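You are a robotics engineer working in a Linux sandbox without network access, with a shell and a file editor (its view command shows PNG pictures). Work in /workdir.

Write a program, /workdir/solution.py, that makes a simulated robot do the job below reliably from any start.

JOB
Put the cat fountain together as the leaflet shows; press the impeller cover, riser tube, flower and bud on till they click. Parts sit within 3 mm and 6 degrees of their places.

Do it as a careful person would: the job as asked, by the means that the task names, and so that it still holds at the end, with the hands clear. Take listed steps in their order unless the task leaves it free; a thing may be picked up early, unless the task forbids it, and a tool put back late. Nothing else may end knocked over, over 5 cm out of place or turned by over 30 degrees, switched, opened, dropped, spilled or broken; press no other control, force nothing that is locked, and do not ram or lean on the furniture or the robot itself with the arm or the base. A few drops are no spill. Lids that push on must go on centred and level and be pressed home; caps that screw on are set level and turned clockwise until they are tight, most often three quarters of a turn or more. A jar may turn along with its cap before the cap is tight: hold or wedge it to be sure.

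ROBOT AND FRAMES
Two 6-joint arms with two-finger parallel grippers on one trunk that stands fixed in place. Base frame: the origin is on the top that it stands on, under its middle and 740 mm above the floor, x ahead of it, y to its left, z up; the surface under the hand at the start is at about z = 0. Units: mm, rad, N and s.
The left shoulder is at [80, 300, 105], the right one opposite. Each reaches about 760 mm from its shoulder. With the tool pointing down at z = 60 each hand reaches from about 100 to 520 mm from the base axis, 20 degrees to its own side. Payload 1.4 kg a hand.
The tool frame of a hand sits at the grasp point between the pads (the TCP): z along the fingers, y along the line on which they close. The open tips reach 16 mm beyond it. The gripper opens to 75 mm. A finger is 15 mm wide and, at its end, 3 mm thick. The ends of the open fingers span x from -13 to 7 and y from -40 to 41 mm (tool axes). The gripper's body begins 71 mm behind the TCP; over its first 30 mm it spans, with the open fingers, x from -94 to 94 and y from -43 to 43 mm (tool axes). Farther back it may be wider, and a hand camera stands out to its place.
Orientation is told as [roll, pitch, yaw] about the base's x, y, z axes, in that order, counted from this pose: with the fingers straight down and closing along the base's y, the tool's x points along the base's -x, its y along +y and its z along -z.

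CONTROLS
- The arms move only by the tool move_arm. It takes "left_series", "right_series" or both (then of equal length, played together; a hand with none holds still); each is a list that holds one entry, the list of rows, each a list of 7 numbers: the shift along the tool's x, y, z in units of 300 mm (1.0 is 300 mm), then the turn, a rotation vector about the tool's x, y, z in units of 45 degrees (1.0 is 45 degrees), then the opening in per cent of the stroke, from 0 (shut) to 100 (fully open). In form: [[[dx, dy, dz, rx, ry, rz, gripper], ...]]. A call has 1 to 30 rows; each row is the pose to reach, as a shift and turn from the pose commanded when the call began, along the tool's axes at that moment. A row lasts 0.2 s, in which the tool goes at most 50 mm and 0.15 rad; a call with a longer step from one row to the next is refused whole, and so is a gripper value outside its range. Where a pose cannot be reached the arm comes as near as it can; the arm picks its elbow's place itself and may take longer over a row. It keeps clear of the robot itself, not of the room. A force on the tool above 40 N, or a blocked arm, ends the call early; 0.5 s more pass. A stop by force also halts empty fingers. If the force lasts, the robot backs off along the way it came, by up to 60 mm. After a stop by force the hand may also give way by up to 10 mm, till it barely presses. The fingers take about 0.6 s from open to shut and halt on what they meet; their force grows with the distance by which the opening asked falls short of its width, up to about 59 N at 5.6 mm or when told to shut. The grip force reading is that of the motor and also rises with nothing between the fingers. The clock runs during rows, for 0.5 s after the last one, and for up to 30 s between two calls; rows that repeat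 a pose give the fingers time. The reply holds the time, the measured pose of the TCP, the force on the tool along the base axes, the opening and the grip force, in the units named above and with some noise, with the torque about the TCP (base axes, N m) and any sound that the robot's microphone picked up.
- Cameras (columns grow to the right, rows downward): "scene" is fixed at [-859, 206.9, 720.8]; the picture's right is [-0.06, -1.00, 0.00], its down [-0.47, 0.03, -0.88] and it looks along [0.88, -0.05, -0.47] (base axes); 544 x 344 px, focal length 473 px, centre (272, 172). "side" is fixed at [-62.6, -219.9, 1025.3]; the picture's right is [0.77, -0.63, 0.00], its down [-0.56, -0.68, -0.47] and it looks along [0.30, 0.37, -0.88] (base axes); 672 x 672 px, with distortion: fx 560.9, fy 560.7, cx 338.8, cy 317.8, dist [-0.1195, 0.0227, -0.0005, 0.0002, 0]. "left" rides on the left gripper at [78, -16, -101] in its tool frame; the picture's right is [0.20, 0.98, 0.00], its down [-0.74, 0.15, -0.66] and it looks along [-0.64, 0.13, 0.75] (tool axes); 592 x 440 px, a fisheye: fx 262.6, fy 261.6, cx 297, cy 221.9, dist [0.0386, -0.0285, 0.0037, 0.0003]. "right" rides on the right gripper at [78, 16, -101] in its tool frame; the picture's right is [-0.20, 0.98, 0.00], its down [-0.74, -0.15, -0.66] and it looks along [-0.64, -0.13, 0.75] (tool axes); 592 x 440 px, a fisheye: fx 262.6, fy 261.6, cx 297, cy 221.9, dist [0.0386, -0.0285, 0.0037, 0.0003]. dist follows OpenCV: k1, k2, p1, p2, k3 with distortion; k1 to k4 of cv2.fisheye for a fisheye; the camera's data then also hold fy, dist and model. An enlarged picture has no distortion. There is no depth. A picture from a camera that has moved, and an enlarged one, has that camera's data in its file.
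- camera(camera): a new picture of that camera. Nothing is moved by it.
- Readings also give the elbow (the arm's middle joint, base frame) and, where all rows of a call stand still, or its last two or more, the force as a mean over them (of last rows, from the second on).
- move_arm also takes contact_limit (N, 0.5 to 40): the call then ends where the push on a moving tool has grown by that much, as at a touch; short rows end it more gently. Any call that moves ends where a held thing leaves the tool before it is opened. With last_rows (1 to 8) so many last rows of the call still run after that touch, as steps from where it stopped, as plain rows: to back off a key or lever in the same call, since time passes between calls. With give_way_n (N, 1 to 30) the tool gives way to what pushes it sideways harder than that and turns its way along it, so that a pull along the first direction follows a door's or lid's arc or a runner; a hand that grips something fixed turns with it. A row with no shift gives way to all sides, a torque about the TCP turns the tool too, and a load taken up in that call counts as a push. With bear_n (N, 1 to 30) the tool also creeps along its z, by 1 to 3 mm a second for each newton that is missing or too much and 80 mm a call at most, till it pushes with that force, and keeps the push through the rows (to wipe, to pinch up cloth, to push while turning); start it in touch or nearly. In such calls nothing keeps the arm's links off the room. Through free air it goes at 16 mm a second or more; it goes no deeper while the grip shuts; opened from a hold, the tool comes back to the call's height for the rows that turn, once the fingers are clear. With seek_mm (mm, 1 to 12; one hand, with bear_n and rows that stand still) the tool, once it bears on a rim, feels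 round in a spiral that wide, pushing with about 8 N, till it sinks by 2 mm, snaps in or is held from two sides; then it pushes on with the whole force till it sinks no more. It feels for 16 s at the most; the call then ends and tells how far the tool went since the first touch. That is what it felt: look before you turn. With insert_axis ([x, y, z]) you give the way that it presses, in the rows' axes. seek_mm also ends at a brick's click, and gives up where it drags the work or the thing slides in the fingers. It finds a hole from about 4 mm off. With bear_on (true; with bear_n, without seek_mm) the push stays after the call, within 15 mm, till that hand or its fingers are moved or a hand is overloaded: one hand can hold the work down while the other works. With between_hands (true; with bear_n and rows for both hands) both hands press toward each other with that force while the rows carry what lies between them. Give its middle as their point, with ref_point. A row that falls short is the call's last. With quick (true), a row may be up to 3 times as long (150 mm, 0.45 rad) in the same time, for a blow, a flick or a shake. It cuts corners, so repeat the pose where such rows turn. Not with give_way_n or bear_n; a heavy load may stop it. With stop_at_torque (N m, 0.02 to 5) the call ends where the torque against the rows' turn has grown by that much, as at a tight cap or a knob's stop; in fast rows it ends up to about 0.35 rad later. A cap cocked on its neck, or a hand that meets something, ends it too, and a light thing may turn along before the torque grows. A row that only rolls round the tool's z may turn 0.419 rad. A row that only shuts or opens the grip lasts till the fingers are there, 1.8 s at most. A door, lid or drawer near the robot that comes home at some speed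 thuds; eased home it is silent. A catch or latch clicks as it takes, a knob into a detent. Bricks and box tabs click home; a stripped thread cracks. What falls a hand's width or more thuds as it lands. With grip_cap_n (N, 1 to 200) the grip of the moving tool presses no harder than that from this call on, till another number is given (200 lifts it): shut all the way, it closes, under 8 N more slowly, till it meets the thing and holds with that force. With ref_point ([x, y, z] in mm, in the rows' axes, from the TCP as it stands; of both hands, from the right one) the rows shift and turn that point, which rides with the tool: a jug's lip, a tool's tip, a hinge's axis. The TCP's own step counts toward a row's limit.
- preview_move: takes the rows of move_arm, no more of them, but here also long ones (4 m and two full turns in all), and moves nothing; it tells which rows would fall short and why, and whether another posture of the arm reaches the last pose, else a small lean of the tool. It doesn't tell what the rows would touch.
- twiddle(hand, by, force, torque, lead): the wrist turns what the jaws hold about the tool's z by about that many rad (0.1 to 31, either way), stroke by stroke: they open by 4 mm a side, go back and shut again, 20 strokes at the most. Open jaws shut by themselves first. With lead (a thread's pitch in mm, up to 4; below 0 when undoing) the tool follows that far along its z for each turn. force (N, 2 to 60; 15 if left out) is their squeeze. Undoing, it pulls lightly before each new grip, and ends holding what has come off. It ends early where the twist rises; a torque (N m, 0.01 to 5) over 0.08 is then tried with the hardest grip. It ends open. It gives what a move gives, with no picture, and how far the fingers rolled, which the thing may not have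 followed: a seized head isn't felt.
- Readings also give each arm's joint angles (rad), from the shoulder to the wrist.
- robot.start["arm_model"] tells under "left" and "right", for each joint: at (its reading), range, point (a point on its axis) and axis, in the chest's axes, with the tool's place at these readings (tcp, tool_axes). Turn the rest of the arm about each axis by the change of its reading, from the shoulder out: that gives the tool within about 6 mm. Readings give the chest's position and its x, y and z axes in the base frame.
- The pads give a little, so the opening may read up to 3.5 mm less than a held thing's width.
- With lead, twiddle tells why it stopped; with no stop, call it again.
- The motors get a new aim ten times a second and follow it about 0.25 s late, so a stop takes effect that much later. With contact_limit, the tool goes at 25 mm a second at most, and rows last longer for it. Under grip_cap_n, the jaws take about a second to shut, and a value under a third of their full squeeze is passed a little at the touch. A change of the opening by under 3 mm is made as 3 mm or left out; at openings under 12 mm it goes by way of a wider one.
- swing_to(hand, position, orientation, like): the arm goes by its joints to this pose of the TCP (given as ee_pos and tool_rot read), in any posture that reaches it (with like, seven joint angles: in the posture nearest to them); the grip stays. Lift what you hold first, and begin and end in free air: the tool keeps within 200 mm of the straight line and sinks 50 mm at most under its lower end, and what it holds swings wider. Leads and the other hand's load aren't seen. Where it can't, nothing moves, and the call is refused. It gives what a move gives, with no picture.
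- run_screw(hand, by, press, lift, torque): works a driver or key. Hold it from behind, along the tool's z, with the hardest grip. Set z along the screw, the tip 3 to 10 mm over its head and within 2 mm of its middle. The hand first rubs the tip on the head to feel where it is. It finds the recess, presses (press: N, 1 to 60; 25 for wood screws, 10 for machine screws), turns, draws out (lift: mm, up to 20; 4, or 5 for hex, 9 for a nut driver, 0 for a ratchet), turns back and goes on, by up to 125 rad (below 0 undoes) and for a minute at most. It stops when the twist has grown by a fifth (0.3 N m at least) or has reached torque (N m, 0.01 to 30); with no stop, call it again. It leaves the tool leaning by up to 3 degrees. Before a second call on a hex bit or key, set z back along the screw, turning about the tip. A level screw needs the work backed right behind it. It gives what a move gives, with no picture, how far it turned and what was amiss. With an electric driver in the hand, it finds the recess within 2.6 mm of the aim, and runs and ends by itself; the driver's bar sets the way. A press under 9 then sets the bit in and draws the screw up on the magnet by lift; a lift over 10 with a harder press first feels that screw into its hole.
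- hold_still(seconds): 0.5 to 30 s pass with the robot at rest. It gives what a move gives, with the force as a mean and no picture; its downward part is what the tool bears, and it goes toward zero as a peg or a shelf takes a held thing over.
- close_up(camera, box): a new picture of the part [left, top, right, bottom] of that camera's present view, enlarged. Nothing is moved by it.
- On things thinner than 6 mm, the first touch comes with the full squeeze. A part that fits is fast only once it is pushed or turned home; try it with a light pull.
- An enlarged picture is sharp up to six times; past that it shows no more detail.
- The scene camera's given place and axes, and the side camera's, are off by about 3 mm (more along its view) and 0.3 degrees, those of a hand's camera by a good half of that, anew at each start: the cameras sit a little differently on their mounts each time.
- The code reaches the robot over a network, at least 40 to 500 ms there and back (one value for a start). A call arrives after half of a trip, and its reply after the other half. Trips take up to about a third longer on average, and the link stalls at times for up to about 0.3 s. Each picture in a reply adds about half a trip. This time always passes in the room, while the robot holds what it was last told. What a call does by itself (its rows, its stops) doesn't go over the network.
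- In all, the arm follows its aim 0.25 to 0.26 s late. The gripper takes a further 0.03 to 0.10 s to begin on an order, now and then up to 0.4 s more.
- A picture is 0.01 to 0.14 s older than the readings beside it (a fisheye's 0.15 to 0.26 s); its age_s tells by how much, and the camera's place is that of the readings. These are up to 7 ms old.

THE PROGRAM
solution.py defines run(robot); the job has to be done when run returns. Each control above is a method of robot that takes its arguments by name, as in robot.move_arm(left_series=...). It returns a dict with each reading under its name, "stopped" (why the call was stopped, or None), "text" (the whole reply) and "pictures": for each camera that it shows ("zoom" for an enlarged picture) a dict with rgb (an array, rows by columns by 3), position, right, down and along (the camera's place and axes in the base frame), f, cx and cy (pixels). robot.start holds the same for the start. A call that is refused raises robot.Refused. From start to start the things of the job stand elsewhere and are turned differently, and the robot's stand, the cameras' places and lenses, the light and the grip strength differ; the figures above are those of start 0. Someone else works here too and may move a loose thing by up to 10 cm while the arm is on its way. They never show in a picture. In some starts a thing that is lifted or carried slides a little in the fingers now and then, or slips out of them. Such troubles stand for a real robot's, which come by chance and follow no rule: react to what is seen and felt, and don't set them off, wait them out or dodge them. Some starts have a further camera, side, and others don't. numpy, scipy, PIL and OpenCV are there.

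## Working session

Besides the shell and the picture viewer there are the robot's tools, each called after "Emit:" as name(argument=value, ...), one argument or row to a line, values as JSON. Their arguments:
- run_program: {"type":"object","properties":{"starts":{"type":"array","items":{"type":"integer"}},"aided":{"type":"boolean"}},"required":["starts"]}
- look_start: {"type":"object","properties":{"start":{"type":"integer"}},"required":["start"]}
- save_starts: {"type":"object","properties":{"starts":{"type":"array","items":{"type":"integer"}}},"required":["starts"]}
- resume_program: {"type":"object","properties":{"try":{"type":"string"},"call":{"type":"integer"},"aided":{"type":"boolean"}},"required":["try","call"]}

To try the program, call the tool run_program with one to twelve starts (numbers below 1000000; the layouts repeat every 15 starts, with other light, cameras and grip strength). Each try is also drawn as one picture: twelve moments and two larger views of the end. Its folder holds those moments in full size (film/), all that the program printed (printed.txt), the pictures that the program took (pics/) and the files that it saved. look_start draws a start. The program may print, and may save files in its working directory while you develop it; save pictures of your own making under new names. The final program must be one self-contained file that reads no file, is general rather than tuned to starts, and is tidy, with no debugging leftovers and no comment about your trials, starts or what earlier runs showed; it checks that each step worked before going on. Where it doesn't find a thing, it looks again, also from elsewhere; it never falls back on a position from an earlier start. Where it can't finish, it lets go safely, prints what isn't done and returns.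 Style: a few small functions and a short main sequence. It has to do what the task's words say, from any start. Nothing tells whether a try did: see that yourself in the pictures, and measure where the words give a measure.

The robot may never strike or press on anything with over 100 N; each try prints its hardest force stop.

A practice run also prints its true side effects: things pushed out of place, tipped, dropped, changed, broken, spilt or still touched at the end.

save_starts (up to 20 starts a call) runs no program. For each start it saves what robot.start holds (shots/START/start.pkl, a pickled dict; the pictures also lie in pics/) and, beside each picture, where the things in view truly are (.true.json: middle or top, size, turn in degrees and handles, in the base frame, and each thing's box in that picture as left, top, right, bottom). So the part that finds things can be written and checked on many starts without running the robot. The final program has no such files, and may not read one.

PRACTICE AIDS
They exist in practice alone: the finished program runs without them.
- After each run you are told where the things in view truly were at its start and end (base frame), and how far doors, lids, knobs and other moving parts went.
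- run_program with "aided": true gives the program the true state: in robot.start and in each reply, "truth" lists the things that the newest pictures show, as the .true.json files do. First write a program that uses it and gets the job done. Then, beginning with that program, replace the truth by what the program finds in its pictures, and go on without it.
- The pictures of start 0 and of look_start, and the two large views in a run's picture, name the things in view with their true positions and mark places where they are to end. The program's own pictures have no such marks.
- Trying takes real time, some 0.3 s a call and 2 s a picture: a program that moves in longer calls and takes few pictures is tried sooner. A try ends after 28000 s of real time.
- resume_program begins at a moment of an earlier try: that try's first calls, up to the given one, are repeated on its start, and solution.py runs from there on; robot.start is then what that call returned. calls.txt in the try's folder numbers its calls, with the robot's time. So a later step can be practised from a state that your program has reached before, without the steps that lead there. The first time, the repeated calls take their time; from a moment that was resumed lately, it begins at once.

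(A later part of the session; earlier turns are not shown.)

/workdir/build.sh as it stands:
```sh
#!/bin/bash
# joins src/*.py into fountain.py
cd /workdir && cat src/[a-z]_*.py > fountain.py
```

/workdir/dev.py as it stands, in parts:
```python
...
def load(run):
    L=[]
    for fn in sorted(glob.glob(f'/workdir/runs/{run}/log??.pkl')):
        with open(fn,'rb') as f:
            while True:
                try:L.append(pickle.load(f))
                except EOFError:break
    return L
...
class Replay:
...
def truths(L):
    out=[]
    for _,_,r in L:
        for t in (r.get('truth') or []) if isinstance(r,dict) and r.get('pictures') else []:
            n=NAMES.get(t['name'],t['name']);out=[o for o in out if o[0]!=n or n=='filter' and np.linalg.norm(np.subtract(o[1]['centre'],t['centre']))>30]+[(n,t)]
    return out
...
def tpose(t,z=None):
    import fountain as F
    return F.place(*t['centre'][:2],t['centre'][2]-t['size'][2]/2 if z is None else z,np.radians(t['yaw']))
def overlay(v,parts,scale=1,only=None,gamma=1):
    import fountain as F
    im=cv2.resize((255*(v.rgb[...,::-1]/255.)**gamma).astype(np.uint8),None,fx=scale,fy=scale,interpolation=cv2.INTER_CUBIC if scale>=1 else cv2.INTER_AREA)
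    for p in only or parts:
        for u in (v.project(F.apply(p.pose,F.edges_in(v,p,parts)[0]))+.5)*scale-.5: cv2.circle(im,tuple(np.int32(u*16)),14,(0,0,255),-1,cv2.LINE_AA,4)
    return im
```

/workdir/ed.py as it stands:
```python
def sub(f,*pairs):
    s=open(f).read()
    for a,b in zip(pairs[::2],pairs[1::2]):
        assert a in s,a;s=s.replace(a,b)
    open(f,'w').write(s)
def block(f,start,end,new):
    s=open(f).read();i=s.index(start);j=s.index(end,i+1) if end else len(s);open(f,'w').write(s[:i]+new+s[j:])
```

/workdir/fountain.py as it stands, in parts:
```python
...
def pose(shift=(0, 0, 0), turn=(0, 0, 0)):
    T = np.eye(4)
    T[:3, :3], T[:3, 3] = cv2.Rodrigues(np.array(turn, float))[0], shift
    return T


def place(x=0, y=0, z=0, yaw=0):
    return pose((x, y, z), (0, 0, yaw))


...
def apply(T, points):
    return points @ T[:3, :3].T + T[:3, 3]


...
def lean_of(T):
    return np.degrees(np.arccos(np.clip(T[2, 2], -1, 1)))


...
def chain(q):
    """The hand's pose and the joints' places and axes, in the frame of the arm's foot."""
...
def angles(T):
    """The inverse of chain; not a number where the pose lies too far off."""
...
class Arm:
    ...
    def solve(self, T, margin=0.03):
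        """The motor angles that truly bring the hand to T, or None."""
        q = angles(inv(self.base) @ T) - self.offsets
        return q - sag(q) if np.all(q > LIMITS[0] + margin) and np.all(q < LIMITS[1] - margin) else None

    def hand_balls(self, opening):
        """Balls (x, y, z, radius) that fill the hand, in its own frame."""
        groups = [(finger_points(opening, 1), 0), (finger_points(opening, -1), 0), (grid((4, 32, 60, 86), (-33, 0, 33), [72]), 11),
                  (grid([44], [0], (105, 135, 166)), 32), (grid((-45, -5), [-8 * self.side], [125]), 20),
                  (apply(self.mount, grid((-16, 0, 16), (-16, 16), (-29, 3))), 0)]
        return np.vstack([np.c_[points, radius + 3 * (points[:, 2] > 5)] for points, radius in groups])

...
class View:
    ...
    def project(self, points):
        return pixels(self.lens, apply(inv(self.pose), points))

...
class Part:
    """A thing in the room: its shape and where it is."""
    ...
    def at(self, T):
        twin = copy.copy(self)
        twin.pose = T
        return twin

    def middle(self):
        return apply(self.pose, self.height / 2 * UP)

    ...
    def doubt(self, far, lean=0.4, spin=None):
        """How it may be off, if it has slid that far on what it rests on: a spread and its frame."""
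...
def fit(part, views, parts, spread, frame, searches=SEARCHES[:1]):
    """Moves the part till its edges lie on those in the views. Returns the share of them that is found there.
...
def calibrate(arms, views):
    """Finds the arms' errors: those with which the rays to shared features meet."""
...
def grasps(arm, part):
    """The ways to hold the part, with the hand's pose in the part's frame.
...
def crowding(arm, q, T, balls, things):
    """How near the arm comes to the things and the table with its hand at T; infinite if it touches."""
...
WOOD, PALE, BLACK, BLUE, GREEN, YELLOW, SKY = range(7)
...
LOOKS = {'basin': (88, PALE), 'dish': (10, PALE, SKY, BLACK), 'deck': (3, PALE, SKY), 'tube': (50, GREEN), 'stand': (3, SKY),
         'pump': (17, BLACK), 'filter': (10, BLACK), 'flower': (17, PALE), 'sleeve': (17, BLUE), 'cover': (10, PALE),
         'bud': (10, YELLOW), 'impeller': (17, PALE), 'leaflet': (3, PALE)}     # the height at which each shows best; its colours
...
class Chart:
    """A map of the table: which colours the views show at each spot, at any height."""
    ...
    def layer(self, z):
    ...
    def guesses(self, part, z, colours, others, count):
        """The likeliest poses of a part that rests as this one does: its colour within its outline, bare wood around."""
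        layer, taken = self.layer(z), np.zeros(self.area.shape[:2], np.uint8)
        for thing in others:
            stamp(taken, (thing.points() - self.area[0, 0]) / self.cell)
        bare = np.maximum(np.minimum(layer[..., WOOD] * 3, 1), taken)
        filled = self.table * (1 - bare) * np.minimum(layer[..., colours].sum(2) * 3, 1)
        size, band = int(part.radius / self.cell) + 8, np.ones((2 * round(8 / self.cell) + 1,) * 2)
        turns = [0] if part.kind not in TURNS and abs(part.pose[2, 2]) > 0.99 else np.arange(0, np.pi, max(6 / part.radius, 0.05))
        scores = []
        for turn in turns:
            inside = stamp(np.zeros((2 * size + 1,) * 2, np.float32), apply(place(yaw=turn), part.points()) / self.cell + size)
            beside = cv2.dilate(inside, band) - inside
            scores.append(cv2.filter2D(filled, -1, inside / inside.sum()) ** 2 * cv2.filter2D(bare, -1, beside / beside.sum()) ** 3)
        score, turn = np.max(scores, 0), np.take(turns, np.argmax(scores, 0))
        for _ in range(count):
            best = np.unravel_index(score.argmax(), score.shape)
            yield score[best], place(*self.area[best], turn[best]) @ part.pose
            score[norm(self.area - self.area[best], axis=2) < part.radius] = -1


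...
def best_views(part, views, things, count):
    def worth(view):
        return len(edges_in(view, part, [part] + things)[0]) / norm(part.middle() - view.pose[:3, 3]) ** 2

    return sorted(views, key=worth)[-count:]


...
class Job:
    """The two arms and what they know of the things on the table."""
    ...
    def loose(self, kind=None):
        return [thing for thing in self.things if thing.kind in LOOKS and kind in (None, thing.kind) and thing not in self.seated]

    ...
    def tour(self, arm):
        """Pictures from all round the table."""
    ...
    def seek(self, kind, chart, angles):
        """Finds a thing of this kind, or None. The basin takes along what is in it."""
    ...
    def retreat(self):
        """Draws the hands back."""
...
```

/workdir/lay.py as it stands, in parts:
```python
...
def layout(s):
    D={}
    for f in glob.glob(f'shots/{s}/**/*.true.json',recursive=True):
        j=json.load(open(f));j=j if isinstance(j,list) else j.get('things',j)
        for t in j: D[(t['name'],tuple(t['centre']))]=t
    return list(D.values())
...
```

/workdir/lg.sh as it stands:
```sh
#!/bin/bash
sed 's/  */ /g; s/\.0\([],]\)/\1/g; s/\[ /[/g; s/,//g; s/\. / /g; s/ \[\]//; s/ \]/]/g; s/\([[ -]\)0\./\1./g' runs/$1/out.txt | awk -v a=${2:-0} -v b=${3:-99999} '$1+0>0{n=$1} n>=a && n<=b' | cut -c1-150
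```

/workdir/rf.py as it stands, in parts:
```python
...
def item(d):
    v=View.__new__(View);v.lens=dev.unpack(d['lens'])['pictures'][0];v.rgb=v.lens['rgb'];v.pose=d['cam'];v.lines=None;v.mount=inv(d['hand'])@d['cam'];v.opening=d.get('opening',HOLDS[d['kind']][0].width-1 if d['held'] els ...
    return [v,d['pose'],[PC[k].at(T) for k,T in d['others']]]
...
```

```bash
cd /workdir && ls runs/041_start84/ck8* runs/041_start99/ck8* runs/041_start88/ck4* | tr '\n' ' '; cat > nb.py <<'EOF'
import dev,re,harness as H,pickle,sys
from fountain import *
H.S['r']=None
run=sys.argv[1];L=dev.load(run);import glob
ck=sorted(glob.glob(f'runs/{run}/ck8*.pkl'))[0]
job,n0,_,st=H.U(open(ck,'rb')).load();a=job.arms[1]
print(np.degrees(a.offsets),a.base[:3,3],job.loose('bud')[0].middle())
for k in range(n0+1,n0+40):
    n,kw,r=L[k]
    if n=='preview_move':
        v=np.array(kw['right_series'][0][-1][:6])*[-300,300,-300,-np.pi/4,np.pi/4,-np.pi/4];T=chain(a.aim)[0]@pose(v[:3],v[3:]);print(k,angles(T),T[:3,3],round(lean_of(T)),norm(apply(T,np.array([4,0,29]))[:2]).round(),r['text'][35:150])
    else:print(k,n);break
p=job.loose('bud')[0]
for g in list(grasps(a,p))[-1:]:
    o=[]
    for k in range(24):
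        hand=p.pose@place(yaw=2*np.pi*k/24)@g.pose;q=a.solve(hand,.045)
        if q is not None:
            B=a.hand_balls(41);o.append((round(float(q[5]),1),round((apply(hand,B[:,:3])[:,2]-B[:,3]).min(),1).item(),bool(crowding(a,q,hand,B,job.things)<np.inf)))
    print(round(lean_of(g.pose)),o[:2])
EOF
python nb.py 041_start84; python nb.py 041_start99; ./lg.sh 041_start88 440 | head -20
```

```text
runs/041_start84/ck806.pkl runs/041_start84/ck813.pkl runs/041_start84/ck858.pkl runs/041_start84/ck865.pkl runs/041_start88/ck435.pkl runs/041_start88/ck452.pkl runs/041_start88/ck498.pkl runs/041_start99/ck811.pkl runs/041_start99/ck818.pkl runs/041_start99/ck863.pkl runs/041_start99/ck870.pkl [-0.19  0.61 -0.25 -0.58  1.06 -1.64] [  59.86 -303.67   -0.52] [ 133.12 -344.88    9.62]
807 [-0.87 -0.37  1.03 -0.49  0.04 -0.4 ] [ 66.29 -41.13  19.06] 10 85.0 (row 5: the arm would meet the robot's body; short by 56.0 mm and 0.157 rad; no clear posture reaches the last pose
808 [-1.09 -0.21  1.   -0.47  0.13 -0.43] [ 65.9  -41.22  19.47] 20 87.0 (row 5: the arm would meet the robot's body; short by 68.0 mm and 0.227 rad; no clear posture reaches the last pose
809 [-0.94 -0.16  0.96 -0.47  0.09 -0.32] [ 66.57 -42.    19.79] 20 90.0 (row 5: the arm would meet the robot's body; short by 62.0 mm and 0.209 rad; no clear posture reaches the last pose
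810 [-0.99  0.05  0.89 -0.43  0.13 -0.26] [ 66.89 -42.96  20.13] 30 94.0 (row 5: the arm would meet the robot's body; short by 63.0 mm and 0.262 rad; no clear posture reaches the last pose
811 [-0.83  0.09  0.85 -0.41  0.08 -0.17] [ 67.99 -43.55  20.44] 31 98.0 (row 5: the arm would meet the robot's body; short by 44.0 mm and 0.175 rad; no clear posture reaches the last pose
812 [-1.03  0.24  0.78 -0.37  0.14 -0.2 ] [ 70.18 -53.88  21.84] 38 107.0 (row 5: the arm would meet the robot's body; short by 56.0 mm and 0.262 rad; no clear posture reaches the last pose
813 [-0.85  0.27  0.74 -0.35  0.09 -0.13] [ 74.06 -53.46  22.12] 39 111.0 (row 5: the arm would meet the robot's body; short by 28.0 mm and 0.122 rad; no clear posture reaches the last pose
814 move_arm
38 [(0.2, 2.1, True), (0.2, 2.1, True)]
[ 0.    0.49  0.18 -0.94  0.98 -1.89] [  59.87 -304.78    1.61] [ 133.35 -345.34    9.52]
812 [-0.87 -0.37  1.03 -0.49  0.04 -0.4 ] [ 66.85 -41.33  18.56] 10 86.0 (row 5: the arm would meet the robot's body; short by 64.0 mm and 0.192 rad; no clear posture reaches the last pose
813 [-1.09 -0.21  1.   -0.47  0.13 -0.43] [ 66.41 -41.68  18.85] 20 87.0 (row 5: the arm would meet the robot's body; short by 70.0 mm and 0.244 rad; no clear posture reaches the last pose
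814 [-0.94 -0.15  0.96 -0.47  0.09 -0.32] [ 67.22 -42.42  19.13] 20 91.0 (row 5: the arm would meet the robot's body; short by 66.0 mm and 0.227 rad; no clear posture reaches the last pose
815 [-0.99  0.06  0.89 -0.43  0.13 -0.26] [ 67.59 -43.55  19.29] 30 95.0 (row 5: the arm would meet the robot's body; short by 66.0 mm and 0.262 rad; no clear posture reaches the last pose
816 [-0.83  0.09  0.85 -0.42  0.08 -0.17] [ 68.85 -44.05  19.58] 30 99.0 (row 5: the arm would meet the robot's body; short by 52.0 mm and 0.209 rad; no clear posture reaches the last pose
817 [-1.03  0.24  0.78 -0.37  0.14 -0.2 ] [ 70.85 -54.6   20.87] 38 107.0 (row 5: the arm would meet the robot's body; short by 59.0 mm and 0.279 rad; no clear posture reaches the last pose
818 [-0.85  0.28  0.74 -0.35  0.09 -0.13] [ 74.9  -54.06  21.13] 39 112.0 (row 5: the arm would meet the robot's body; short by 34.0 mm and 0.157 rad; no clear posture reaches the last pose
819 move_arm
38 [(0.2, 2.0, True), (0.2, 2.0, True)]
447 == filter right 40.0 [336 -60.]
452 fit filter .11 moved [8.8 3.1 2.4 -.1 0 -0] err [-36.4 -79.7 3.8] true [648 14 8] 0
Setback: the filter is not where it was
498 check filter .24 3
498 found filter [531.9 -2.9 9.2 .1]
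Setback: no hand reaches the filter
Setback: no hand reaches the filter
Setback: no hand reaches the filter
END 6
```

```bash
cd /workdir && cat > st.py <<'EOF'
import sys,re,glob,collections
R=collections.defaultdict(list)
for f in sorted(sum((glob.glob(f'runs/{p}*/out.txt') for p in sys.argv[1:]),[])):
    L=list(open(f))
    for a,b in zip(L,L[1:]):
        if ' off ' in b:
            m=re.search(r'fit (\w+) ([\d.]+)',a);R[m[1]].append(round(100*float(m[2])))
for k,v in R.items():print(k,*sorted(v)[:14],'..',sorted(v)[len(v)//2])
EOF
python st.py 034 038 041; cat sv.py t7.py | head -50; cat > fd.py <<'EOF'
# replays the first survey of a run and shows how one kind is sought
import sys,dev,fountain as F
from fountain import *
run,kind=sys.argv[1:3];R=dev.Replay(run);job=Job(R);job.retreat()
views=[v for a in job.arms for v in job.tour(a)];calibrate(job.arms,views);chart=Chart(views)
for k in LOOKS:
    if k==kind:break
    job.things+=filter(None,[job.seek(k,chart,[0])])
m=Part(kind,place());t=[t for n,t in dev.truths(R.L[:1]) if n==kind][0];print(t['centre'])
rest=m.at(place(z=6*(kind=='tube')))
for s,T in chart.guesses(rest,LOOKS[kind][0],list(LOOKS[kind][1:]),job.things,4):
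    p=m.at(T);V=best_views(p,views,job.things,4);print(s,T[:3,3],fit(p,V,job.things,*p.doubt(5)),p.middle())
p=m.at(dev.tpose(t));V=best_views(p,views,job.things,4);print('true',fit(p,V,job.things,*p.doubt(5)),p.middle());I=[]
for v in V:
    c=np.int32(v.project(p.middle()));im=cv2.copyMakeBorder(dev.overlay(v,[p]+job.things,3,[p]),180,180,180,180,0);I.append(im[c[1]*3:c[1]*3+360,c[0]*3:c[0]*3+360])
i,j=np.int32((np.array(t['centre'])-chart.area[0,0])[:2]/3);L=chart.layer(LOOKS[kind][0])[i-20:i+20,j-20:j+20]
J=[cv2.resize(np.uint8(255*L[...,[c]*3]),(360,360),interpolation=0) for c in(LOOKS[kind][1],WOOD,SKY,PALE)]
cv2.imwrite('v/a.png',np.vstack([np.hstack(I),np.hstack(J)]))
EOF
OMP_NUM_THREADS=1 python fd.py 041_start68 tube
```

```text
pump 64 67 67 70 70 70 70 71 71 73 73 73 73 74 .. 75
impeller 74 76 77 77 78 79 79 80 80 80 82 82 82 82 .. 85
cover 73 73 73 74 74 74 75 75 75 75 75 75 76 76 .. 77
sleeve 37 85 86 87 88 88 88 89 89 89 89 90 90 90 .. 90
tube 68 70 73 74 74 74 74 74 74 75 75 76 76 76 .. 78
deck 65 72 72 72 72 73 74 74 75 75 75 76 76 76 .. 76
filter 44 68 69 70 72 72 73 73 74 74 74 74 75 75 .. 77
dish 68 72 72 73 74 75 76 77 77 77 78 78 79 79 .. 78
flower 61 63 65 66 66 70 70 70 71 71 72 72 72 73 .. 72
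bud 66 66 68 69 70 70 71 74 75 76 76 79 79 79 .. 76
# caches calibrated survey views of logged runs
import sys,os,pickle,dev,glob
from fountain import *
def get(run):
    fn=f'v/sv_{run}.pkl'
    if not os.path.exists(fn):
        R,arms,V=dev.rebuild(run,48);V=[v for v in V if v.lens.get('model')=='fisheye'][:20];n=calibrate(arms,V)
        pickle.dump(([(v.arm.name,dev.pack({'pictures':{0:v.lens}}),v.pose,np.packbits(v.clear),v.links+v.arm.offsets) for v in V],dev.truths(R.L[:48]),n),open(fn,'wb'))
    D,T,n=pickle.load(open(fn,'rb'));V=[]
    for name,l,P,c,q in D:
        v=View.__new__(View);v.lens=dev.unpack(l)['pictures'][0];v.rgb=v.lens['rgb'];v.pose=P;v.lines=None;v.clear=np.unpackbits(c).reshape(800,800);v.name=name;v.q=q;V.append(v)
    return V,T
RUNS=['010_start30']+['011_start%d'%k for k in (31,32,33,34,35,36,37,38,39,40,43,44)]+['018_start41','018_start42']
if __name__=='__main__':
    for r in RUNS:
        V,T=get(r);print(r,len(V),len(T))
import sv,dev,m,sys,time,types
from fountain import *
PC={k:Part(k,np.eye(4)) for k in SHAPES};PC['leaflet']=Part('leaflet',np.eye(4),slab(420,193,1,0,20))
ims=[]
for r in sv.RUNS[int(sys.argv[1])::2]:
    V,T=sv.get(r);t0=time.time()
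    for name in('left','right'):
        W=[v for v in V if v.name==name];a=types.SimpleNamespace(wood=wood_tint(W))
        for v in W:v.arm=a
    C=Chart(V);things=[Part('trunk',place(),TRUNK)]+[Part('foot',place(60,y),FOOT) for y in(300,-300)];o=[]
    for k in [*LOOKS]:
      for rep in range(1+(k=='filter')):
        ts=[dev.tpose(t) for n,t in T if n==k];p=find(k,C,things)
        if not p:o.append(k+'!!');continue
        e=min(norm(p.middle()[:2]-t[:2,3]) for t in ts);y=np.degrees(np.angle(np.exp(1j*TURNS[k]*yaw_of(p.pose@inv(ts[0])))))/TURNS[k] if k in TURNS else 0
        if e>6 or abs(y)>2:o.append('%s %.0fmm %.0fdeg'%(k,e,y))
        if k=='leaflet':o.append('%.2f'%fit(p,best_views(p,V,things,4),things,(1,1,1,.2,.2,.2)))
        things.append(p)
    print(r[-2:],' | '.join(o).replace('0.','.'),'%.0fs'%(time.time()-t0),flush=True)
    ims.append(((.5+.5*C.table[...,None])*C.layer(10)@[(60,120,180),(230,230,230),(30,30,30),(255,0,0),(0,200,0),(0,255,255),(255,220,150)]).astype(np.uint8)[::-1,::-1])
m.montage(ims,'v/a%s.png'%sys.argv[1],3)
[280.0, -81.0, 53.0]
0.25474033 [291. -96.   6.] 0.6858022385245748 [279.85 -83.64  53.17]
0.0073836166 [306. -48.   6.] 0.2529747183803799 [300.47 -30.08  52.29]
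0.0014668991 [258. -60.   6.] 0.2404621960692755 [274.01 -57.18  51.15]
0.00046179685 [339. 249.   6.] 0.4619246434322521 [352.17 241.25  53.28]
true 0.6861508383319445 [279.81 -83.61  53.2 ]
```

View /workdir/v/a.png

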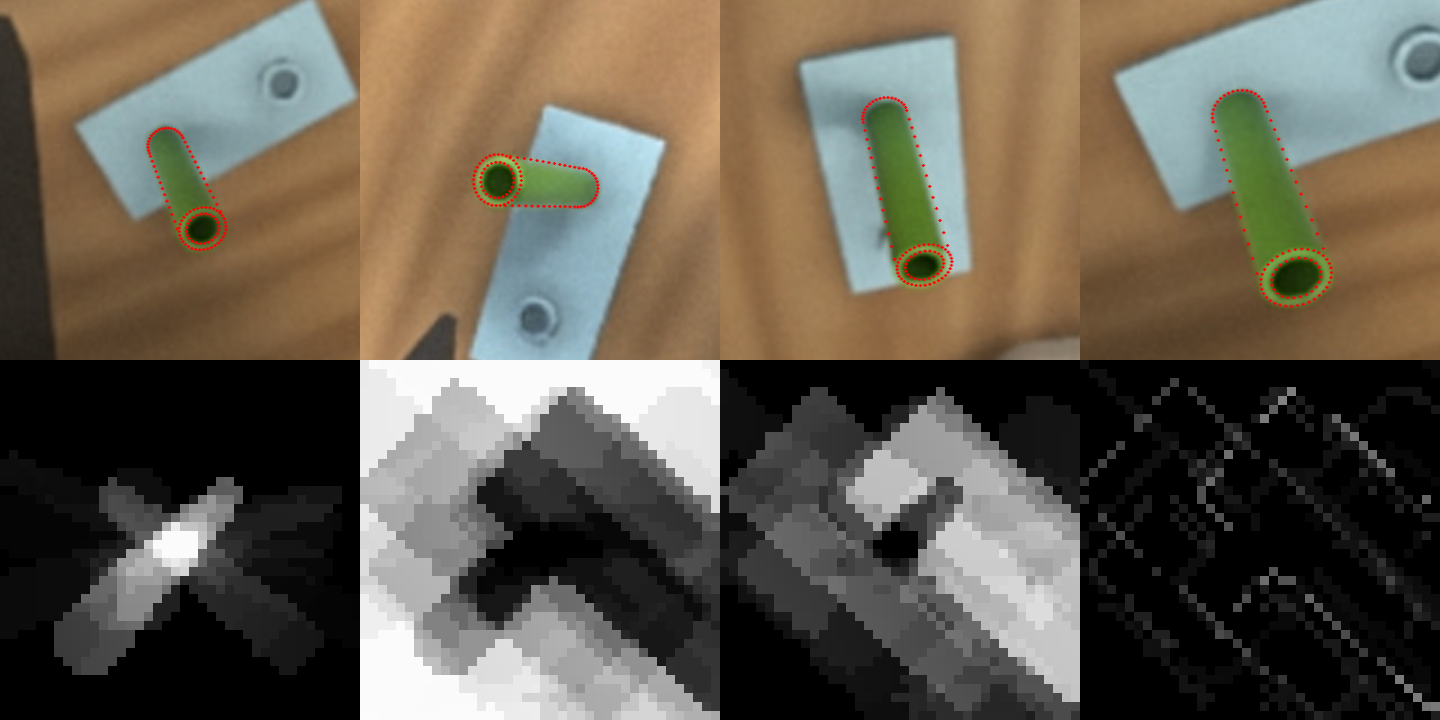

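```bash
cd /workdir && cat > /tmp/e5.py <<'EOF'
from ed import *
sub('src/f_find.py',"        bare = np.maximum(np.minimum(layer[..., WOOD] * 3, 1), taken)\n",
"        ground = layer[..., WOOD] + layer[..., SKY] * (part.kind == 'tube')\n        bare = np.maximum(np.minimum(ground * 3, 1), taken)\n",
"bare wood around","bare ground around")
EOF
PYTHONPATH=. python /tmp/e5.py && ./build.sh && cat > fd2.py <<'EOF'
# detection margins on the first survey of logged runs
import sys,dev,glob,os,lay,fountain as F
from fountain import *
runs=sorted(os.path.basename(r) for p in sys.argv[2:] for r in glob.glob(f'runs/{p}*'))[int(sys.argv[1])::2]
G=Chart.guesses;log={}
def guesses(s,part,*a):
    L=list(G(s,part,*a));log['g']=L;return L
Chart.guesses=guesses
for run in runs:
    R=dev.Replay(run);job=Job(R);job.retreat();T=[(dev.NAMES[t['name']],np.array(t['centre'])) for t in lay.layout(int(run.split('start')[1])%15)]
    views=[v for a in job.arms for v in job.tour(a)];n=calibrate(job.arms,views);chart=Chart(views);o=[]
    for k in LOOKS:
      for _ in range(1+(k=='filter')):
        p=job.seek(k,chart,[0]);C=[c for n_,c in T if n_==k]
        if not p:o.append(k+'!!');continue
        if k!='leaflet':
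            e=min(norm((p.middle()-c)[:2]) for c in C);d=[min(norm(g[:2,3]-c[:2]) for c in C) for s,g in log['g']];r=next((i for i,x in enumerate(d) if x<25),0);s=log['g'][r][0]
            q=fit(p.at(p.pose),best_views(p,views,job.things,4),job.things,*p.doubt(1))
            if e>8 or d[r]>10 or r or s<.15 or q<.53:o.append('%s e%.0f g%.0f r%d s%.2f q%.2f'%(k,e,d[r],r,s,q))
        job.things.append(p)
    print(run,n,' | '.join(o),flush=True)
EOF
export OMP_NUM_THREADS=1; (timeout 570 python fd2.py 0 038 041 > v/a.txt 2>&1 & timeout 570 python fd2.py 1 038 041 > v/b.txt 2>&1; wait; cat v/a.txt v/b.txt)
```

```text
038_start68 3209 filter e1 g1 r1 s0.33 q0.68 | sleeve e4 g16 r0 s0.27 q0.79
038_start71 2449 
038_start73 4837 
038_start77 4084 
038_start80 3359 tube e4 g1 r0 s0.33 q0.52
038_start83 3192 filter e2 g6 r1 s0.31 q0.68 | sleeve e5 g16 r0 s0.28 q0.78
041_start100 2625 
041_start83 3102 filter e1 g4 r1 s0.35 q0.68 | sleeve e4 g13 r0 s0.26 q0.76
041_start88 3280 
041_start90 2590 sleeve e2 g10 r0 s0.32 q0.89
041_start92 3483 
041_start98 2321 filter e1 g6 r1 s0.26 q0.64 | sleeve e6 g15 r0 s0.28 q0.79
038_start69 5182 
038_start72 4748 
038_start76 3258 
038_start79 2756 
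038_start81 5094 
038_start89 2992 
041_start68 3257 filter e1 g1 r1 s0.30 q0.67 | sleeve e6 g16 r0 s0.27 q0.79
041_start84 5285 filter e1 g6 r3 s0.09 q0.70
041_start89 2818 
041_start91 3408 
041_start93 3090 impeller e1 g1 r1 s0.31 q0.72
041_start99 5066 filter e1 g6 r1 s0.16 q0.74
```

```bash
cd /workdir && ls && wc -l src/*.py
```

```text
__pycache__
bf.py
build.sh
ck.txt
dev.py
dims.py
ds.py
e1.py
ed.py
fd.py
fd2.py
final.py
final.sh
fountain.py
fr.pkl
fr.py
fr2.py
fw.py
harness.py
hs.py
kk.py
lay.py
lg.sh
lo.py
m.py
nb.py
nb2.py
nb3.py
o1.txt
o2.txt
old
pics
pl.py
poses.pkl
rf.py
rp.py
runs
sc.py
sc2.py
sc3.py
sc4.py
shots
sl.py
sm.sh
so.py
sol_dev.py
solution.py
sq.py
sq2.py
src
src_028
src_034
st.py
start0
sv.py
t.py
t1.py
t2.py
t3.py
t4.py
t5.py
t6.py
t7.py
tj.py
tp.py
tr.py
tt.py
upto.txt
v
ye.py
ye2.py
   60 src/a_base.py
  364 src/b_arm.py
  157 src/c_parts.py
  136 src/d_see.py
  280 src/e_plan.py
  102 src/f_find.py
  402 src/g_act.py
 1501 total
```

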